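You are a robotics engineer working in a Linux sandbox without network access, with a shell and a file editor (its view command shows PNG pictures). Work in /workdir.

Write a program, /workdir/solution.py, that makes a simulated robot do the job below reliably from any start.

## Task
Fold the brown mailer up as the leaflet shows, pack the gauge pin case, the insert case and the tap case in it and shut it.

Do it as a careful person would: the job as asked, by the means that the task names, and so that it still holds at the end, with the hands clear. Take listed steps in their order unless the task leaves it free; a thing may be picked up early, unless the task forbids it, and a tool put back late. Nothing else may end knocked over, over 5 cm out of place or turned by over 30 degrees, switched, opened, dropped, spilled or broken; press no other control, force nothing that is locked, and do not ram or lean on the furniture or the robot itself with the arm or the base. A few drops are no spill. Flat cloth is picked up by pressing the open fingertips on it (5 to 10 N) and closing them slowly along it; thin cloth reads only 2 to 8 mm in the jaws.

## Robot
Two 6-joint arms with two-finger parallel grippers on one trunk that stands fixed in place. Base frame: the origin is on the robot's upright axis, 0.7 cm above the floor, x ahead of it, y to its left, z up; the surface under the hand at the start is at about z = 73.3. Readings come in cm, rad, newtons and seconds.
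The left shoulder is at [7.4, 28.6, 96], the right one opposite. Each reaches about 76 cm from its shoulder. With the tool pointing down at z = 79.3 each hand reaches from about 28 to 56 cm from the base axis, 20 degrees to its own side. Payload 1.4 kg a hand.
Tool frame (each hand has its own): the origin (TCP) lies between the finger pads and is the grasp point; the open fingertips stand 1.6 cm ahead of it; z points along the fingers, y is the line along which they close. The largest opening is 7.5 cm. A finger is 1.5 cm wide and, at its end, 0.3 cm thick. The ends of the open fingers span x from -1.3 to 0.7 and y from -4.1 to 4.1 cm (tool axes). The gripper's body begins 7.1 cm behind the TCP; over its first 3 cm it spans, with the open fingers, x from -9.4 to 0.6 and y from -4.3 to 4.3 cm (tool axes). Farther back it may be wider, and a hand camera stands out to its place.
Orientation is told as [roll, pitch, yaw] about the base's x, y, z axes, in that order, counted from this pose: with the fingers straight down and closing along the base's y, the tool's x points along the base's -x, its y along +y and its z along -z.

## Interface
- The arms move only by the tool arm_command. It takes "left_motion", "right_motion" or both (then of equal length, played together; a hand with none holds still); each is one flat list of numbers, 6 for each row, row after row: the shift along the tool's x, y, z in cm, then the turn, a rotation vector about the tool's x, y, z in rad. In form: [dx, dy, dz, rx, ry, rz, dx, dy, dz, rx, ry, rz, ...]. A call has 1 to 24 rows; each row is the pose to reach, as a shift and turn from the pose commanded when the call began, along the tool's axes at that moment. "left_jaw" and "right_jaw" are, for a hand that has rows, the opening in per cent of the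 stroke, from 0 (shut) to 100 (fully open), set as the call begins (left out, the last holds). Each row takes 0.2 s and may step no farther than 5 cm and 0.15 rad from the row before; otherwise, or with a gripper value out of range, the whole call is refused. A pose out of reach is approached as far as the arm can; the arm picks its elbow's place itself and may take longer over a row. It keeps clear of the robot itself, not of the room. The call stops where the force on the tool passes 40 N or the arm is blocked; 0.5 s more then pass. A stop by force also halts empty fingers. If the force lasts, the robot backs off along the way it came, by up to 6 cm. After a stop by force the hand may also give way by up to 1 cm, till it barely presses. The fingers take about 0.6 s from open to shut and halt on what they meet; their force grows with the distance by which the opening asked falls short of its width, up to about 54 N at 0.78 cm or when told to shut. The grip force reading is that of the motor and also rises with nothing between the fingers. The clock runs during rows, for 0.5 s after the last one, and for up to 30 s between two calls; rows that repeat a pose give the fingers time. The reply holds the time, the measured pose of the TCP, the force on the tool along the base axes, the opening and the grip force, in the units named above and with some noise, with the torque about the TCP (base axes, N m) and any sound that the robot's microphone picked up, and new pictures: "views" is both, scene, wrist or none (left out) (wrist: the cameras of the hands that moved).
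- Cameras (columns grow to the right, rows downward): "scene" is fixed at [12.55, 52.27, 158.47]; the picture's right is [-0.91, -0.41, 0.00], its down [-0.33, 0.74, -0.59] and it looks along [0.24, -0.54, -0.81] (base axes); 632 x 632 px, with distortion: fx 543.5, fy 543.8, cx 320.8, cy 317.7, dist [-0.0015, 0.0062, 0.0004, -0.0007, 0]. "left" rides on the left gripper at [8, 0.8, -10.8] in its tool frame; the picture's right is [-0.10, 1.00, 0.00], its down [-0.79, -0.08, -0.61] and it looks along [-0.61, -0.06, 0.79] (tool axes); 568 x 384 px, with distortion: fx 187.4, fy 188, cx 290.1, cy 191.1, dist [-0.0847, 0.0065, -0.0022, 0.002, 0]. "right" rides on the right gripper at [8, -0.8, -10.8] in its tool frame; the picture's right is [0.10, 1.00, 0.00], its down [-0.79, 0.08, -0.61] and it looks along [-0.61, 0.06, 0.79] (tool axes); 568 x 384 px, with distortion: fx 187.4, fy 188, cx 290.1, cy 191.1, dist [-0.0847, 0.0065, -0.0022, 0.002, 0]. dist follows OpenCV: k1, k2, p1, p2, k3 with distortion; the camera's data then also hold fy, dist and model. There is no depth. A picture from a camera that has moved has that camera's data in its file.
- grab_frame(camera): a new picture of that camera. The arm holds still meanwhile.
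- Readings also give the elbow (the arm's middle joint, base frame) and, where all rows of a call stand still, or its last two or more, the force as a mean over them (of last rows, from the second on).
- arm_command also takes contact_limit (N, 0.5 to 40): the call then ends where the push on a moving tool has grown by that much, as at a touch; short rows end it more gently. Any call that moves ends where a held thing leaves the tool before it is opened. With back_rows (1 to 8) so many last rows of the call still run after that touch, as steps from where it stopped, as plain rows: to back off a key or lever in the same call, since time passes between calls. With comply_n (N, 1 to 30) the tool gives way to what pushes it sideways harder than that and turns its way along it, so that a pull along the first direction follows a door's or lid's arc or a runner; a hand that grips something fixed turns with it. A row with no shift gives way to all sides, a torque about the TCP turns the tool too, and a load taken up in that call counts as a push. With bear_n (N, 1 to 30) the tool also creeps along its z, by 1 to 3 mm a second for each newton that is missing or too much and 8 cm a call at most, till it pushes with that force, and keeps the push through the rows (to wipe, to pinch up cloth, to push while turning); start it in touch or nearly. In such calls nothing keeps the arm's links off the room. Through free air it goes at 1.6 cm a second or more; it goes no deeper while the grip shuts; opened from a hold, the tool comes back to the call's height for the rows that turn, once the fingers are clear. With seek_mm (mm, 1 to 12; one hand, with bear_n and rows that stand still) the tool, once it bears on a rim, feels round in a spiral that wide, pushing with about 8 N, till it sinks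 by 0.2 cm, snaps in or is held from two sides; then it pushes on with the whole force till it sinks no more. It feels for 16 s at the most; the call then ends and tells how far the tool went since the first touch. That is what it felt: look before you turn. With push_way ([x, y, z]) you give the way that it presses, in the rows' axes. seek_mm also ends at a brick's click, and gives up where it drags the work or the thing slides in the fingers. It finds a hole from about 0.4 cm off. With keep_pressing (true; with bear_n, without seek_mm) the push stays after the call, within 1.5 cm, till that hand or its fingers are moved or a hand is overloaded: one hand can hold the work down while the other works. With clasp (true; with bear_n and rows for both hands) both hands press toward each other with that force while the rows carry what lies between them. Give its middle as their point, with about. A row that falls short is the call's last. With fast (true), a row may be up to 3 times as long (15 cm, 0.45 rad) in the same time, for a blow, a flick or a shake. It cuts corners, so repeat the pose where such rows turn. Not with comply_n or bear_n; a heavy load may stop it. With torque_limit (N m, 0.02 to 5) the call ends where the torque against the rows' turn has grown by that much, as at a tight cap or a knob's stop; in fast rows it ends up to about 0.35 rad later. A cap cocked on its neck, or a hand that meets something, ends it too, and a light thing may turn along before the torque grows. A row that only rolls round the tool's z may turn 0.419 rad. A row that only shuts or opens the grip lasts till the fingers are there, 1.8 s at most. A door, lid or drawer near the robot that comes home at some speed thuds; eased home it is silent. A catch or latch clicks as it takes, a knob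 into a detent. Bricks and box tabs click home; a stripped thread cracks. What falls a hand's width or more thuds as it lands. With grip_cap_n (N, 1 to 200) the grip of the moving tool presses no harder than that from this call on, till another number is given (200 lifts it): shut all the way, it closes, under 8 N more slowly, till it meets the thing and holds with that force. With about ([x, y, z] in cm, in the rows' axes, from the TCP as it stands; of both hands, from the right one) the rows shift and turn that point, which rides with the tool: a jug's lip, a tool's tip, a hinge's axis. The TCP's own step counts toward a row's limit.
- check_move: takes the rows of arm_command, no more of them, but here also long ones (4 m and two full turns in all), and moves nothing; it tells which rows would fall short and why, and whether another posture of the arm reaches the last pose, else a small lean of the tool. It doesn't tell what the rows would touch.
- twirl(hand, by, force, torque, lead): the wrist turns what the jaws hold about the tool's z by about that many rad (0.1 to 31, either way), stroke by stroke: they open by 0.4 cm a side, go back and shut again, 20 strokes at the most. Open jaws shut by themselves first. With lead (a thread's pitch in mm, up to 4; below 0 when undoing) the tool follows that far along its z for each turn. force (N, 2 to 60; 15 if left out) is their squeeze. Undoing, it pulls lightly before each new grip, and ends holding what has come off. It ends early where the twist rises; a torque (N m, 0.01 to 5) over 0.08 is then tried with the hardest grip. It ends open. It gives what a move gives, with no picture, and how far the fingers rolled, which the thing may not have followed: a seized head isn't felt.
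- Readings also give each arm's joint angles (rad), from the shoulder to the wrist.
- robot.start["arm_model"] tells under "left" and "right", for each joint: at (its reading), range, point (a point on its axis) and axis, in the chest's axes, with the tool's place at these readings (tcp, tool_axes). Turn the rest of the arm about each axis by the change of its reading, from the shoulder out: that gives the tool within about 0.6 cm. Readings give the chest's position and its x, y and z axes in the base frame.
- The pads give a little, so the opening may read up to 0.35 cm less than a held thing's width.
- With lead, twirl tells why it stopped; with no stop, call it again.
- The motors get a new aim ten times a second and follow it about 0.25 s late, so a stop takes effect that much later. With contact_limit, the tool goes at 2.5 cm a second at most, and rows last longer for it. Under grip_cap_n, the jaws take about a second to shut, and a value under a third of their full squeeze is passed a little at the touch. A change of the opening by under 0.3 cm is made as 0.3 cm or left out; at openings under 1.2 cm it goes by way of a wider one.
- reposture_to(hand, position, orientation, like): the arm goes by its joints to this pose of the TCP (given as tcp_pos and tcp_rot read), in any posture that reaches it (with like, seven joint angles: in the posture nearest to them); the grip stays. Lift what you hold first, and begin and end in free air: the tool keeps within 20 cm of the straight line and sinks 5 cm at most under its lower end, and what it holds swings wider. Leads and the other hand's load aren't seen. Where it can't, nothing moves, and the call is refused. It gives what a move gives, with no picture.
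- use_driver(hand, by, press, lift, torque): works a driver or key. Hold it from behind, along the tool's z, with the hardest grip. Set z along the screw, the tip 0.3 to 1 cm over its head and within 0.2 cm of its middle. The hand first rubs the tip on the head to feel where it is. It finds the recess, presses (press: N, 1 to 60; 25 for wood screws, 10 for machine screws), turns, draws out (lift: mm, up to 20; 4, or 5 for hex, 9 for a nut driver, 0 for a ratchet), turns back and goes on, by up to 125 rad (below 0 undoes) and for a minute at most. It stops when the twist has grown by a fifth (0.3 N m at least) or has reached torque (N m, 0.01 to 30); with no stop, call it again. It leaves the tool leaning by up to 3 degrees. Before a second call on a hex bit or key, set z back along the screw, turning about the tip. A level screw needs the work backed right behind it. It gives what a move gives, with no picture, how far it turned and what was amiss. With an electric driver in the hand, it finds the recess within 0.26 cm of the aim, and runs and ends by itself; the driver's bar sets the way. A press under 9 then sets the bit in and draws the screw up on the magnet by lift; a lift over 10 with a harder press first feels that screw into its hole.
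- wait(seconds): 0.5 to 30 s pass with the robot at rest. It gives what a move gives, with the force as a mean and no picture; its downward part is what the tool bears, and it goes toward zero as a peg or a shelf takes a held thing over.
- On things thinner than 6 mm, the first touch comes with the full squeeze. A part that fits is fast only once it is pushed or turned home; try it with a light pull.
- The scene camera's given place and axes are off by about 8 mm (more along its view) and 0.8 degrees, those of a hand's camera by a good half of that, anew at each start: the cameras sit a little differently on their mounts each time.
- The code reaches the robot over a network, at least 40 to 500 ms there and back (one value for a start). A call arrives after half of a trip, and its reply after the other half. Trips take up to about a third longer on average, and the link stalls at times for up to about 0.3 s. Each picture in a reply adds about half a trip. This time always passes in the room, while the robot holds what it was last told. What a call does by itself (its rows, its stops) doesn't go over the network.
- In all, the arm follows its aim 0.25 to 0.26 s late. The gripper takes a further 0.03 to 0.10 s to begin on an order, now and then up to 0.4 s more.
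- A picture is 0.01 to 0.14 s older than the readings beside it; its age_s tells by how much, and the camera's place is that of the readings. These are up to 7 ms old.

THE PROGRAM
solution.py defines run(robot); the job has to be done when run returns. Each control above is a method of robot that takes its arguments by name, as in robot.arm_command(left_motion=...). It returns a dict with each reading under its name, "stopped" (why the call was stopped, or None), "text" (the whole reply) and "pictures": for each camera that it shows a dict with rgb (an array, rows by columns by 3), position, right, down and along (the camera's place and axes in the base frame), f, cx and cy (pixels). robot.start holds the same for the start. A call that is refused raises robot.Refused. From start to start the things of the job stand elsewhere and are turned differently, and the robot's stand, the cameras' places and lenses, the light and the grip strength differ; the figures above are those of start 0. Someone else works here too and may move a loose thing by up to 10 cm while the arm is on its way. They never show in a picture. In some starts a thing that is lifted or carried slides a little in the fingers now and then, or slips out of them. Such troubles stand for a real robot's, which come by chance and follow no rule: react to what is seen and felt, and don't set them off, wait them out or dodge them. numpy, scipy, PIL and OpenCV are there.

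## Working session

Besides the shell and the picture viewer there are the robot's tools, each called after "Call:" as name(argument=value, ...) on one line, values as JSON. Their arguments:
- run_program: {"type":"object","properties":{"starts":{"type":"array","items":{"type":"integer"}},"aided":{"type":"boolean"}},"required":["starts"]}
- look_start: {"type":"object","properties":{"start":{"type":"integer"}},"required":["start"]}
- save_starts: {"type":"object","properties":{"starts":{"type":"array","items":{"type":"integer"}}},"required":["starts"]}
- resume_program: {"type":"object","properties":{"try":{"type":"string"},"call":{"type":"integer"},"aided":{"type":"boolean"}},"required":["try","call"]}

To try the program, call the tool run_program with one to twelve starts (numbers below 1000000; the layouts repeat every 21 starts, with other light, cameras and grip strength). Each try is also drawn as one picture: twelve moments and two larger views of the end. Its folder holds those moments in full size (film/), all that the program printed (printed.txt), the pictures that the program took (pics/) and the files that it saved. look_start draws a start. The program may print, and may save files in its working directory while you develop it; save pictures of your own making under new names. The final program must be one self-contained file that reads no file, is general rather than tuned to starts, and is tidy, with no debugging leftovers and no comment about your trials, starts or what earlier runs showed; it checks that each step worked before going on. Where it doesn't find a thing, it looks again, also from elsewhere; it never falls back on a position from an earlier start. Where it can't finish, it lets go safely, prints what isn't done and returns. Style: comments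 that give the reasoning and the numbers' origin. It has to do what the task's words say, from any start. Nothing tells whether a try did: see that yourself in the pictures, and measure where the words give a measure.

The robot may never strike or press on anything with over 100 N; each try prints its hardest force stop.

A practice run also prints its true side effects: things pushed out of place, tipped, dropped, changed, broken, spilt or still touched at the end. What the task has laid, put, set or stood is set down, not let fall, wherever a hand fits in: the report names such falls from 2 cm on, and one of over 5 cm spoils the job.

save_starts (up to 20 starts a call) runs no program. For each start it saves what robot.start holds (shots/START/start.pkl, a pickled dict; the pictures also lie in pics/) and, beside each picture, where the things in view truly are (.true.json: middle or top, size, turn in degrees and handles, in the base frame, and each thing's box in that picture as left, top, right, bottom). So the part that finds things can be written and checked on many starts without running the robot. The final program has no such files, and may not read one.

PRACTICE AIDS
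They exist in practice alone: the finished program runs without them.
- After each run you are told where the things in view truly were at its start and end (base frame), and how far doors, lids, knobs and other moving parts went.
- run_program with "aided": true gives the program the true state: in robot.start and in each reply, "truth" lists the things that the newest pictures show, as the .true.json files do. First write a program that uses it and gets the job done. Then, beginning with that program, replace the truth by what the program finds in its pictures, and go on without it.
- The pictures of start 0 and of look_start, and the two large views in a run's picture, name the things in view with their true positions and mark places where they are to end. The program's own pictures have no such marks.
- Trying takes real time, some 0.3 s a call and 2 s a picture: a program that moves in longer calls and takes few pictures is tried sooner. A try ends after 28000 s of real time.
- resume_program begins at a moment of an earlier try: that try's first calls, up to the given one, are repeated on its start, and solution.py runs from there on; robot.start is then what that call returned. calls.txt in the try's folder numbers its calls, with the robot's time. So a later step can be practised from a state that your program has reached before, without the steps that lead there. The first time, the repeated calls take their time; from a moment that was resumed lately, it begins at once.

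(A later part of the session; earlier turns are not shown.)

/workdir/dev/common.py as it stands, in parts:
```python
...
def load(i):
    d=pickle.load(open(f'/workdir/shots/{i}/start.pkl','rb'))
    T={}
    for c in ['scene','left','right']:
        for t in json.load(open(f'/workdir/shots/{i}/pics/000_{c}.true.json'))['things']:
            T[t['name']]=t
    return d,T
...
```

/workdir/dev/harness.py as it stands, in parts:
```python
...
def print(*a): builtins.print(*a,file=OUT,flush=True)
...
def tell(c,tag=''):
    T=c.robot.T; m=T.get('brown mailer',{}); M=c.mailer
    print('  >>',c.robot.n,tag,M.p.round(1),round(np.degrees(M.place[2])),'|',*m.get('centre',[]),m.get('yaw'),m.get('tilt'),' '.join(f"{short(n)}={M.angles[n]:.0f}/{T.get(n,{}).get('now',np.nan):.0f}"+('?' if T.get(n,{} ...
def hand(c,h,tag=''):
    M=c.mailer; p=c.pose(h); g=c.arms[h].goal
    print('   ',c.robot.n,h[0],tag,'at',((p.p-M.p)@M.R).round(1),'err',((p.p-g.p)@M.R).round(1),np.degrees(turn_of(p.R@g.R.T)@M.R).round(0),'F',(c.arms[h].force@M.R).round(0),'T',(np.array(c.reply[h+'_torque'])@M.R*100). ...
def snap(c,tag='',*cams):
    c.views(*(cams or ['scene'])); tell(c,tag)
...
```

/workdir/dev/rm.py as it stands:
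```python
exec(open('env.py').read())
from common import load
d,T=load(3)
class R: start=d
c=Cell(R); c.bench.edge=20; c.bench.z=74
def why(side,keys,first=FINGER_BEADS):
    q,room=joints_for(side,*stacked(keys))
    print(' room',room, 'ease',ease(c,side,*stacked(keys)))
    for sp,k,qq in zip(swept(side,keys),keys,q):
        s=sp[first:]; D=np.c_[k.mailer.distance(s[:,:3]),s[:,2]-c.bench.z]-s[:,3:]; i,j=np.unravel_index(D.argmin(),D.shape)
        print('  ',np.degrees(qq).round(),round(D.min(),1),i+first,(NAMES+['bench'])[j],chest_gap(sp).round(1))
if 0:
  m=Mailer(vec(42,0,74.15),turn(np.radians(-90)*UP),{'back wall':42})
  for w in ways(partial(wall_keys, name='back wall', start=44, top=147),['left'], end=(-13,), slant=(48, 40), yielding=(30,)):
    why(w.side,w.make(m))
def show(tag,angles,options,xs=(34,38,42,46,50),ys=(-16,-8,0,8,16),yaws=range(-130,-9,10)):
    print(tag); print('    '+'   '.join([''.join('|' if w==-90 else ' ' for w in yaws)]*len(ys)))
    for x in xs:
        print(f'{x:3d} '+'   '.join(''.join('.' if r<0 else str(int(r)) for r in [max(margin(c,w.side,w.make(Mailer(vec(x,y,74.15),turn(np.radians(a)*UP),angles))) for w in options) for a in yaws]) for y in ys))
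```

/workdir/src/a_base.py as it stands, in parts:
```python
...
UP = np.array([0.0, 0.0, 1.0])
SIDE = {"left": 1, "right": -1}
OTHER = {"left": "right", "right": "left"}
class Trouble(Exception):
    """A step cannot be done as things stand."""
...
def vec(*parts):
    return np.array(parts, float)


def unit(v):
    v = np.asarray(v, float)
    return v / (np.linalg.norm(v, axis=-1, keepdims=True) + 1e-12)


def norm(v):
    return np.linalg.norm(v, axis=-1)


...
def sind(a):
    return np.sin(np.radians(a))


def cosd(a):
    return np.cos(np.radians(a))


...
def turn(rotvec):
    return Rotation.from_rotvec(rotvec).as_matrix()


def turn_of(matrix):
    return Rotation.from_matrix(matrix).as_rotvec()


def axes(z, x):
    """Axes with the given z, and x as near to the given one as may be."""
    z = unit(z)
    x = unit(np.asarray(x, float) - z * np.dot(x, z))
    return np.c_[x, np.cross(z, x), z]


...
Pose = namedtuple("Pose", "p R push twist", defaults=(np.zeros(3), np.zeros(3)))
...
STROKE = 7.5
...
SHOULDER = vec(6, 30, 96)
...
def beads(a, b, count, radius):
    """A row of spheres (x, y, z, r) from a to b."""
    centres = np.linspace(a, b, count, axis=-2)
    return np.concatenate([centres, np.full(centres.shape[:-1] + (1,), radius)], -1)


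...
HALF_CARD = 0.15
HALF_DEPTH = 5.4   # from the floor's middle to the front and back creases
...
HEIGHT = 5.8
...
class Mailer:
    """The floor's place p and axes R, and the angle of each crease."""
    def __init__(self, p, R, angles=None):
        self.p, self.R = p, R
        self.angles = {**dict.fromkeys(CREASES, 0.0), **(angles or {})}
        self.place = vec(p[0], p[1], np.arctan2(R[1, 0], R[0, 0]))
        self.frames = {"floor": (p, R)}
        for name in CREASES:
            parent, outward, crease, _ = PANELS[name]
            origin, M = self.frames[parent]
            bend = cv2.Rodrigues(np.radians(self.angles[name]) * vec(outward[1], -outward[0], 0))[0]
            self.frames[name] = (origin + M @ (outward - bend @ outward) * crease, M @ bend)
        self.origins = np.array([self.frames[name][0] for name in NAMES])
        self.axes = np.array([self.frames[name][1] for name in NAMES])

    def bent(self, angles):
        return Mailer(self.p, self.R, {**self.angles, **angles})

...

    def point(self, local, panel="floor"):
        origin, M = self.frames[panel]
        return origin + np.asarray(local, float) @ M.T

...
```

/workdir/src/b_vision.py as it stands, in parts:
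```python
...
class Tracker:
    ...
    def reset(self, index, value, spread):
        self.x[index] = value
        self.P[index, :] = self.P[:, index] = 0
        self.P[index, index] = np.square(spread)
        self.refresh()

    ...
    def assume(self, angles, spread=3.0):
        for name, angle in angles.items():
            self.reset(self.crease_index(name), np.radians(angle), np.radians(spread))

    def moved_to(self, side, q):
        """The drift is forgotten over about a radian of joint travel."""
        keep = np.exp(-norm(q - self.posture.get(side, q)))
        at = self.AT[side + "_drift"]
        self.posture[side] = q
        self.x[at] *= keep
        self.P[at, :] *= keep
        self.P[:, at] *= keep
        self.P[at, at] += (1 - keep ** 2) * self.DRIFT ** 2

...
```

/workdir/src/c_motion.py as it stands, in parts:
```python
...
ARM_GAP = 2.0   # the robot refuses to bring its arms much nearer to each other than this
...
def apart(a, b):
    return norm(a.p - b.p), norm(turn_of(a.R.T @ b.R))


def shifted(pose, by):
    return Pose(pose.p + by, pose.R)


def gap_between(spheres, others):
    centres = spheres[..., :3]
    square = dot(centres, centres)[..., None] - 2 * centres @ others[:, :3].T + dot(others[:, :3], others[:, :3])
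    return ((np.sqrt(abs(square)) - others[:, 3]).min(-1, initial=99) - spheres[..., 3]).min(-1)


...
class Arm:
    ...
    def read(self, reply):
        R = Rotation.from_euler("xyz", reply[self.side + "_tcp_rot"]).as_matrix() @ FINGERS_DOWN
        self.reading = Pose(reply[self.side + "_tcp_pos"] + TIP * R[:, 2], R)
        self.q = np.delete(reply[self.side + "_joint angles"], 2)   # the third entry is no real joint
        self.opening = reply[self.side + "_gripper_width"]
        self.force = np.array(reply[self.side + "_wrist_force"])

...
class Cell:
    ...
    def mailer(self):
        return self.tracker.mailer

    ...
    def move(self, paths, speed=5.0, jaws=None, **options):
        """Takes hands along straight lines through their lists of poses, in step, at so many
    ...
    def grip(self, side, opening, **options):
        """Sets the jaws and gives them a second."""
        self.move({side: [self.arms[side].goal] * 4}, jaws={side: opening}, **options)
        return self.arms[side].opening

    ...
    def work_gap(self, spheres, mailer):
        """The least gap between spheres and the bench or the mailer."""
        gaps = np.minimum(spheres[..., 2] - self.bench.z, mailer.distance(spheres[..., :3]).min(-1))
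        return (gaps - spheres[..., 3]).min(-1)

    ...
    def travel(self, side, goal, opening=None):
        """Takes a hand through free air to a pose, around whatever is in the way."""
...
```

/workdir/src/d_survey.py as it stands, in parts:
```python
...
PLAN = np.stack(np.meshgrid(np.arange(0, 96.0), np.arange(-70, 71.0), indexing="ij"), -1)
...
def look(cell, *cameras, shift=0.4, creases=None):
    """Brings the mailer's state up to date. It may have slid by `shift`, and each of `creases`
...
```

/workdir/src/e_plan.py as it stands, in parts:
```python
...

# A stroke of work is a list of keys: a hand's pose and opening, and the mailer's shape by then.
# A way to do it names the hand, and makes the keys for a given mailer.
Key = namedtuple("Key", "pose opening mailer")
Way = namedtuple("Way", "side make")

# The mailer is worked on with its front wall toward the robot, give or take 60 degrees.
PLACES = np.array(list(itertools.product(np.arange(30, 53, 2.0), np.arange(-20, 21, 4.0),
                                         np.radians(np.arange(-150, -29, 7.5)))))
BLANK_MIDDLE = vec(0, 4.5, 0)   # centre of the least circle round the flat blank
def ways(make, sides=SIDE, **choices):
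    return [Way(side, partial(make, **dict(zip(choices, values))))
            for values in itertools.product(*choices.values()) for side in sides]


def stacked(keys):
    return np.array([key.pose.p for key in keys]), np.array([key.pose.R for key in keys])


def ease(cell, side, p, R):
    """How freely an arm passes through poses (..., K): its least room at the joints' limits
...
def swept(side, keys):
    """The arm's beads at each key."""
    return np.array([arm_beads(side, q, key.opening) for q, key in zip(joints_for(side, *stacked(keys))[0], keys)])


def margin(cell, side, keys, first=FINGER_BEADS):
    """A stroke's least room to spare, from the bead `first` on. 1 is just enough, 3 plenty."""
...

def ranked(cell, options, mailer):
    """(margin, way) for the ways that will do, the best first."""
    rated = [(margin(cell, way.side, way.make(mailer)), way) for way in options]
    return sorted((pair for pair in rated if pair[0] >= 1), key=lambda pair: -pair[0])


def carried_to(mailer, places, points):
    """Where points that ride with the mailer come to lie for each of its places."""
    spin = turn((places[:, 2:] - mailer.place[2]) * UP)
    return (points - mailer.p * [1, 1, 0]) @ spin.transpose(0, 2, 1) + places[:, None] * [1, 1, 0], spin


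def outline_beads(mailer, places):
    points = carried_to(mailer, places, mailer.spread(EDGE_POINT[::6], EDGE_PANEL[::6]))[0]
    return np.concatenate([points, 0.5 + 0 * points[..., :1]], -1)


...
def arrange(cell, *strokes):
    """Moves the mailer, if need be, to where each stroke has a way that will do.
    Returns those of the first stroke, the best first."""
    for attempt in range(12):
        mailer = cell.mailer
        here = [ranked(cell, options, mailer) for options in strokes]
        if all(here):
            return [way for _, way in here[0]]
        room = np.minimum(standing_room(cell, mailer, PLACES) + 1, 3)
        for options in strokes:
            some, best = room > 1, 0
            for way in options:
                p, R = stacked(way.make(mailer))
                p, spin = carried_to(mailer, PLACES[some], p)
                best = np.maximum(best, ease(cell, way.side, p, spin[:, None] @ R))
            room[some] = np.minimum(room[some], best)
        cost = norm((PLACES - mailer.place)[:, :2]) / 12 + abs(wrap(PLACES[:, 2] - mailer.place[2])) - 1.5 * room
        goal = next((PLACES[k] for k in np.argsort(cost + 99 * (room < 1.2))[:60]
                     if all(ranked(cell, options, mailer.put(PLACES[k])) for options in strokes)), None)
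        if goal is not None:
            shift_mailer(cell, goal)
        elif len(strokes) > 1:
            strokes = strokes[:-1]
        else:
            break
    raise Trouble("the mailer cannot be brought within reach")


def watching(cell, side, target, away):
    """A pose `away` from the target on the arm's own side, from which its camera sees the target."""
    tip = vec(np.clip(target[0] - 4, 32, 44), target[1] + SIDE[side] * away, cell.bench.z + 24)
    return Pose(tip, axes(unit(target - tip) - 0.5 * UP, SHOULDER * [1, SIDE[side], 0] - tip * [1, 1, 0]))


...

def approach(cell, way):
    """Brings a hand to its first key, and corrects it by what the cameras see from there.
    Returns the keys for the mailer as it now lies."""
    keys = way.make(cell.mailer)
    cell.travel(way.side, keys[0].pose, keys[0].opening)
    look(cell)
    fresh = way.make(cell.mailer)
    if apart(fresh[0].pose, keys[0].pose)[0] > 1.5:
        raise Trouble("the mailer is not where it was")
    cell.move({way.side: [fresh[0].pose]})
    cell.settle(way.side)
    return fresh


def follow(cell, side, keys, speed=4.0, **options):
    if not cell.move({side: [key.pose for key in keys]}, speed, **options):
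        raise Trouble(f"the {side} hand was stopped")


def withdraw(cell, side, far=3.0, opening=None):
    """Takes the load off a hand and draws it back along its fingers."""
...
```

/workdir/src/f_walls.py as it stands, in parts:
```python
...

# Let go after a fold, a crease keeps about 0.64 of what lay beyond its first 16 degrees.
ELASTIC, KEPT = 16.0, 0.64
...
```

View /workdir/tmp/a.png

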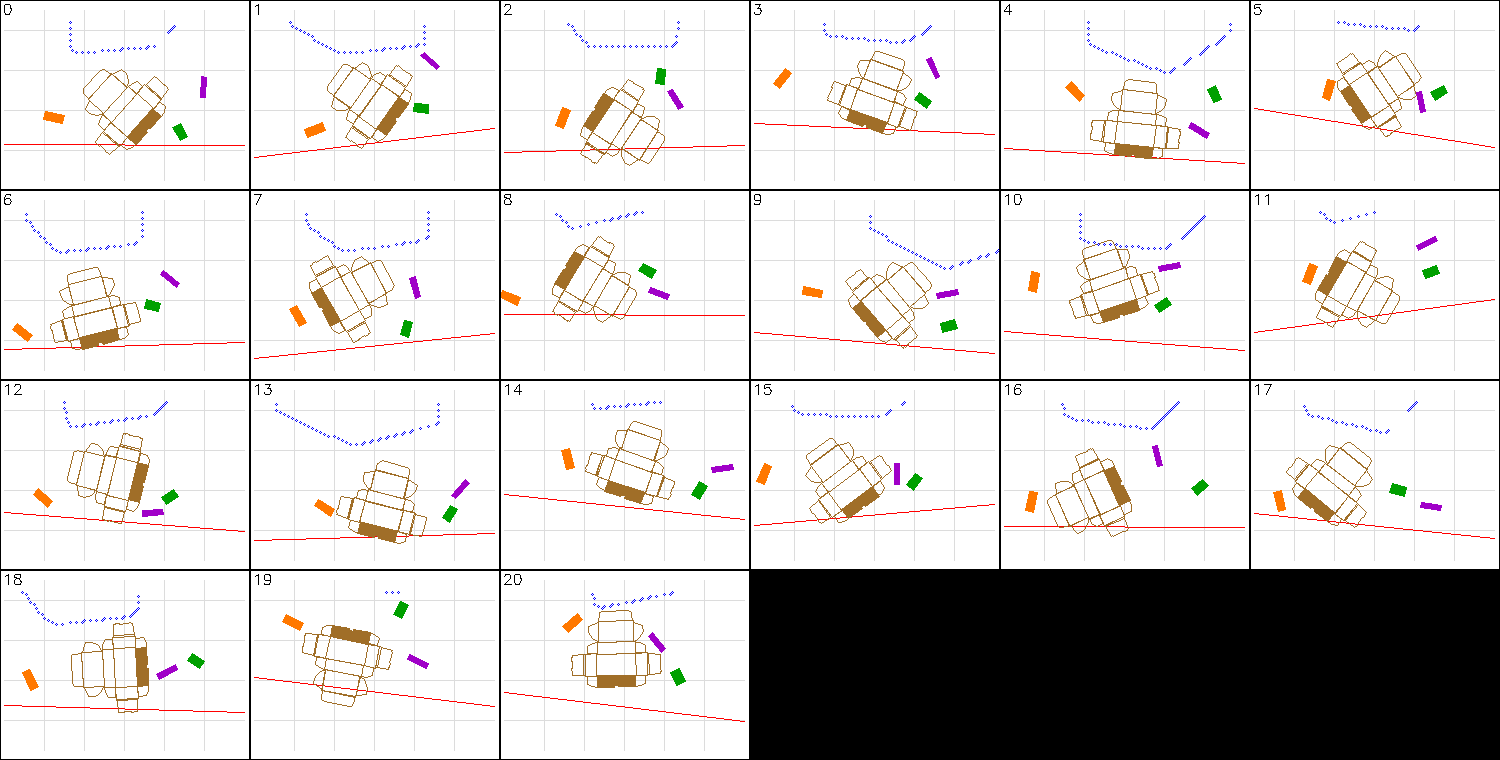

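```bash
cd /workdir/dev
python - <<'E'
f='../src/b_vision.py'; s=open(f).read()
s=s.replace('''    def moved_to(self, side, q):''','''    def expect(self, mailer, spread):
        """Sets the floor's pose. Off the bench, its height and tilt are uncertain too."""
        lift = np.r_[mailer.p[2] - self.bench.z - HALF_CARD, turn_of(mailer.R @ turn(-mailer.place[2] * UP))[:2]]
        aloft = norm(lift * [1, 20, 20]) > 0.8
        self.reset(self.AT["place"], mailer.place, spread * vec(1, 1, 0.08))
        self.reset(self.AT["lift"], lift * aloft, vec(0.8, 0.06, 0.06) * aloft + 0.002)

    def moved_to(self, side, q):''')
open(f,'w').write(s)
f='../src/a_base.py'; s=open(f).read()
s=s.replace("np.arctan2(R[1, 0], R[0, 0]))","np.arctan2(R[1, 0] - R[0, 1], R[0, 0] + R[1, 1]))")
s=s.replace('''    def point(self, local, panel="floor"):''','''    def tilted(self, degrees, about, lift=0.0):
        """Turned by a rotation vector about a point, both in the floor's axes, and then lifted."""
        R = self.R @ turn(np.radians(degrees))
        return Mailer(self.point(about) - R @ vec(*about) + lift * UP, R, self.angles)

    def point(self, local, panel="floor"):''')
open(f,'w').write(s)

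f='../src/e_plan.py'; s=open(f).read()
s=s.replace('''# A stroke of work is a list of keys: a hand's pose and opening, and the mailer's shape by then.
# A way to do it names the hand, and makes the keys for a given mailer.
Key = namedtuple("Key", "pose opening mailer")''','''# A stroke of work is a list of keys: a hand's pose and opening, the mailer's shape by then, and
# the other hand's pose while it holds the mailer. A way to do a stroke names the working hand,
# and makes the keys for a given mailer.
Key = namedtuple("Key", "pose opening mailer hold", defaults=(None,))''')
s=s.replace('''# The mailer is worked on with its front wall toward the robot, give or take 60 degrees.
PLACES = np.array(list(itertools.product(np.arange(30, 53, 2.0), np.arange(-20, 21, 4.0),
                                         np.radians(np.arange(-150, -29, 7.5)))))''','''PLACES = np.array(list(itertools.product(np.arange(30, 55, 2.0), np.arange(-20, 25, 4.0),
                                         np.radians(np.arange(-210, 31, 10)))))''')
s=s.replace('''def ranked(cell, options, mailer):
    """(margin, way) for the ways that will do, the best first."""
    rated = [(margin(cell, way.side, way.make(mailer)), way) for way in options]''','''def holding(keys):
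    """The same stroke as the holding hand sees it."""
    return [Key(key.hold, 0.3, key.mailer) for key in keys if key.hold]


def joint_margin(cell, side, keys):
    """The margin of both hands, and between them."""
    result, held = margin(cell, side, keys), holding(keys)
    if held and result > 0:
        gaps = map(gap_between, swept(side, [key for key in keys if key.hold]), swept(OTHER[side], held))
        result = min(result, margin(cell, OTHER[side], held), min(gaps) - ARM_GAP - 0.5)
    return result


def ranked(cell, options, mailer):
    """(margin, way) for the ways that will do, the best first."""
    rated = [(joint_margin(cell, way.side, way.make(mailer)), way) for way in options]''')
s=s.replace('''                p, R = stacked(way.make(mailer))
                p, spin = carried_to(mailer, PLACES[some], p)
                best = np.maximum(best, ease(cell, way.side, p, spin[:, None] @ R))
''','''                keys = way.make(mailer)
                best = np.maximum(best, np.minimum(ease_at(cell, way.side, keys, PLACES[some]),
                                                   ease_at(cell, OTHER[way.side], holding(keys), PLACES[some])))
''')
s=s.replace('''def outline_beads(''','''def ease_at(cell, side, keys, places):
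    if not keys:
        return 9
    p, R = stacked(keys)
    p, spin = carried_to(cell.mailer, places, p)
    return ease(cell, side, p, spin[:, None] @ R)


def outline_beads(''')
i=s.index('def watching'); j=s.index('def approach')
s=s[:i]+'''def watching(cell, side, target, swing):
    """A pose high up, with the arm swung so many degrees inward, whose camera faces the target."""
    out = vec(cosd(swing), -SIDE[side] * sind(swing), 0)
    tip = SHOULDER * [1, SIDE[side], 0] + 32 * out + (cell.bench.z + 23) * UP
    sight = unit((target - tip) * [1, 1, 0])
    return Pose(tip, axes(0.25 * out + 0.25 * sight - UP, -sight - 0.7 * out))


def stand_by(cell, side, keys=(), target=None):
    """Takes an idle hand out of the way of the other hand's keys, to where it can watch."""
    others = np.vstack([cell.beads(OTHER[side]), *(swept(OTHER[side], keys) if keys else ())])
    for swing in range(20, -70, -15):
        pose = watching(cell, side, cell.mailer.p if target is None else target, swing)
        spheres = swept(side, [Key(pose, STROKE, None)])[0]
        if min([gap_between(spheres, others) - ARM_GAP - 2, cell.work_gap(spheres, cell.mailer)]
               + [cell.work_gap(spheres, key.mailer) for key in keys]) > 3:
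            break
    if apart(pose, cell.pose(side))[0] > 2:
        cell.travel(side, pose)


'''+s[j:]
open(f,'w').write(s)

f='../src/f_walls.py'; s=open(f).read()
s=s[:s.index('# Let go after')]+'''# Let go after a fold, a crease keeps about 0.65 of what lay beyond its first 15 degrees.
ELASTIC, KEPT = 15.0, 0.65


def rest_after(angle):
    return KEPT * max(angle - ELASTIC, 0)


def crease_moment(angle, length):
    """What it takes (N cm) to fold a crease on at this angle; felt at the wrist on the front wall."""
    return length * np.interp(angle, (0, ELASTIC, 180), (0, 0.65, 1.8))


def expect_rest(cell, folded):
    cell.tracker.assume({name: max(rest_after(angle), cell.mailer.angles[name])
                         for name, angle in folded.angles.items() if angle > cell.mailer.angles[name] + 5}, 8)


def pry_keys(mailer, along, camera, lean, top=62):
    """Raises the front wall's free edge. One open finger presses the floor down near the crease,
    the other squeezes against the cut edge, and the hand rolls over the first."""
    outward, beside, inside = vec(0, -1, 0), vec(camera, 0, 0), 0.8

    def key(roll, press, outer, lift=0.0):
        """outer is the part of the press that the outer finger bears."""
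        angle = max(roll + np.degrees(np.arcsin(inside * sind(roll) / HEIGHT)), mailer.angles["front wall"])
        opening = inside * cosd(roll) + HEIGHT * cosd(angle - roll)
        half = opening / 2 * (cosd(roll) * outward + sind(roll) * UP)
        tip = vec(along, inside - HALF_DEPTH, lift + HALF_CARD + 0.25 * sind(max(roll, 0)) + 0.55 * sind(lean))
        fingers = cosd(lean) * (sind(roll) * outward - cosd(roll) * UP) - sind(lean) * beside
        return Key(mailer.pose(tip + half, fingers, beside, -press * UP, np.cross(half, UP) * (press - 2 * outer)),
                   opening + 0.9 * (roll < 0), mailer.bent({"front wall": angle}))

    # At -2.4 degrees one fingertip is on the card and the other on the bench. Both slide a little as
    # the jaws shut, which evens out their load. 22 N then keep the inner one from sliding on.
    return [key(-2.4, 0, 0, 1.5), key(-2.4, 0, 0), key(-2.4, 18, 6), key(0, 22, 0),
            *(key(roll, 22, -2.5) for roll in np.linspace(4, top, 5))]


def pry(cell, way):
    side = way.side
    keys = approach(cell, way)
    follow(cell, side, keys[1:3]); hand(cell,side,'press')
    cell.grip(side, 0, grip_cap_n=16); hand(cell,side,f'squeeze {cell.reply[side+"_grasp_force"]}')
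    follow(cell, side, keys[3:], 6); hand(cell,side,'top')
    snap(cell,'top',side)
    # Rolled back this far, the outer finger lets the wall spring back without pressing it down.
    cell.move({side: [keys[-3].pose]}, 8, {side: STROKE})
    withdraw(cell, side, 3)
    expect_rest(cell, keys[-1].mailer)


# Where the jaws pinch a long wall or its ear: how far along, and how steeply the fingers come in.
Grasp = namedtuple("Grasp", "panel along slant camera")


def grasp_pose(mailer, grasp, back=0.0, press=0.0, balance=0.0):
    """The hand on a wall. It presses the floor onto the bench `balance` in from that wall's crease."""
    s = 1 if "back" in grasp.panel else -1
    fingers = vec(-grasp.camera * cosd(grasp.slant), -s * sind(grasp.slant), 0)
    pose = mailer.pose(vec(grasp.along, s * (HALF_DEPTH + 3.4), 0) - back * fingers, fingers, (grasp.camera, 0, 0),
                       -press * UP, panel=grasp.panel)
    answer = mailer.point((np.clip(grasp.along, -9, 9), s * (HALF_DEPTH - balance), 0))
    return Pose(pose.p, pose.R, -press * UP, np.cross(answer - pose.p, -press * UP))


def twist_keys(mailer, name, grasp, start, yielding=0, top=148):
    """Folds a pinched wall over, pressing down so that the bench takes the crease's moment."""
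    keys = []
    for angle in np.linspace(start, top, 7):
        shape = mailer.bent({grasp.panel: -yielding * max(angle - 90, 0) / (top - 90), name: angle})
        keys.append(Key(grasp_pose(shape, grasp, 0, 6, crease_moment(angle, 19) / 6), 0.3, shape))
    shape = mailer.bent({name: 88})
    return keys + [Key(grasp_pose(shape, grasp, back), 2.6, shape) for back in (0, 4)]


def front_keys(mailer, along, slant, camera, least=30):
    grasp = Grasp("front wall", along, slant, camera)
    shape = mailer.bent({"front wall": max(mailer.angles["front wall"], least)})
    return [Key(grasp_pose(shape, grasp, back), 2.0, shape) for back in (4, 0)] \\
        + twist_keys(mailer, "front wall", grasp, shape.angles["front wall"])


def pinch(cell, side):
    if cell.grip(side, 0, grip_cap_n=200) < 0.12:   # card reads 0.26
        withdraw(cell, side, 4, 2.6)
        raise Trouble(f"the {side} hand has missed the card")


def twist(cell, side, keys):
    follow(cell, side, keys[:-5], 6); hand(cell,side,'half'); snap(cell,'half',side)
    follow(cell, side, keys[-5:-2], 6); hand(cell,side,'top'); snap(cell,'top',OTHER[side],side)
    cell.move({side: [shifted(key.pose, 0) for key in (keys[-4], keys[-2])]}, 7)
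    withdraw(cell, side, 4, 2.6)
    cell.tracker.expect(keys[-1].mailer, 2)
    expect_rest(cell, keys[-3].mailer)


def raise_front_wall(cell):
    folds = ways(front_keys, slant=(75, 60, 90, 45), along=(-5, 5), camera=(-1, 1))
    angle = cell.mailer.angles["front wall"]
    if angle < 25:
        way = arrange(cell, ways(pry_keys, lean=(0, 12), along=(-5, 5), camera=(-1, 1)), folds)[0]; print('  pry',way.side,way.make.keywords)
        stand_by(cell, OTHER[way.side], way.make(cell.mailer))
        pry(cell, way)
        look(cell, shift=2, creases={"front wall": (0, 60)})
    else:
        way = arrange(cell, folds)[0]; print('  fold',way.side,way.make.keywords)
        stand_by(cell, OTHER[way.side], way.make(cell.mailer))
        keys = approach(cell, way)
        follow(cell, way.side, keys[1:2]); hand(cell,way.side,'in')
        pinch(cell, way.side)
        twist(cell, way.side, keys[2:])
        cell.tracker.assume({f"{side} front ear": -8 for side in SIDE}, 10)
        look(cell, shift=2, creases={"front wall": (angle - 5, 105)})
    tell(cell,f'{cell.match:.2f}')


def front_grasp(holder, slant=60):
    """With the front wall toward the robot, each hand holds it at its own end and leans its own way."""
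    return Grasp("front wall", -5.0 * SIDE[holder], slant, -SIDE[holder])


def back_keys(mailer, side, tilt, slant, yielding, holder_slant):
    """The holder tips the mailer up about its front crease, which gives the other hand room to pinch
    a back ear: the lid leaves nothing else to take that wall by. The ear may yield at the end."""
    grasp = Grasp(side + " back ear", -12.5 * SIDE[side], slant, -SIDE[side])
    rest, front = mailer.angles["back wall"], (0, -HALF_DEPTH, 0)
    start = max(tilt, rest)
    shown = mailer.tilted((start - rest, 0, 0), front)
    hold = grasp_pose(shown, front_grasp(OTHER[side], holder_slant))
    keys = [Key(grasp_pose(shown, grasp, back), 3.5, shown, hold) for back in (8, 0)]
    for share in (0.3, 0.6, 0.85):
        shape = mailer.bent({"back wall": rest + (start + 15 - rest) * share}).tilted(((start - rest) * (1 - share), 0, 0), front)
        keys.append(Key(grasp_pose(shape, grasp, 0, 1.5, 2 * HALF_DEPTH), 0.3, shape))
    return keys + twist_keys(mailer, "back wall", grasp, start + 15, yielding)


def back_ways():
    return [way for side in SIDE for way in ways(partial(back_keys, side=side), [side], yielding=(30, 45), tilt=(40, 30, 50),
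                                                 slant=(42,), holder_slant=(60, 45))]
'''
open(f,'w').write(s)
E
sed -i 's/max(margin(c/max(joint_margin(c/' rm.py
cat > t.py <<'E'
exec(open('rm.py').read())
Y=range(-210,31,10)
show('pry',{},ways(pry_keys,['left'], lean=(0, 12), along=(-5, 5), camera=(-1, 1)),ys=(-10,0,10,20),yaws=Y)
show('fold',{},ways(front_keys,['left'], slant=(75, 60, 90, 45), along=(-5, 5), camera=(-1, 1)),ys=(-10,0,10,20),yaws=Y)
show('back',{'front wall':87},[w for w in back_ways() if w.side=='left'])
E
time python t.py
```

```text
pry
                |                           |                           |                           |            
 34 ..............0..........   ..............01333332222   331...........01333333333   333320........00133333333
 38 ...............21000.....   2..............2132333221   3320...........1133333333   333310..........123333333
 42 ................231......   3...............33333321.   332.............133333333   33331............13333333
 46 .................1.......   3...............033331...   331..............33333333   33330............03333333
 50 .........................   2................1320....   331..............03333310   3333..............1333333
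fold
                |                           |                           |                           |            
 34 .........................   33.......................   33330..............0.....   333320.............010...
 38 1........................   32.......................   33330.............11.....   133332............1230...
 42 22.......................   331..............1.......   3333.............230.....   033332...........13330...
 46 22.......................   331.............1100.....   3333............13311....   033331..........033330...
 50 22..............0.0......   3320.............212.....   3333.............1332....   133330...........033320..
back
        |               |               |               |               |        
 34 .............   ......10.....   .......0.....   .......0.....   .............
 38 ......0......   ......11.....   .......11....   .......01....   ........0....
 42 ......0......   ......11.....   ......011....   .......111...   ........01...
 46 ......0......   ......10.....   .......10....   .......010...   ........01...
 50 ......0......   ......00.....   .......10....   ........10...   .........1...
real	0m57.095s
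user	0m57.105s
sys	0m0.087s
```

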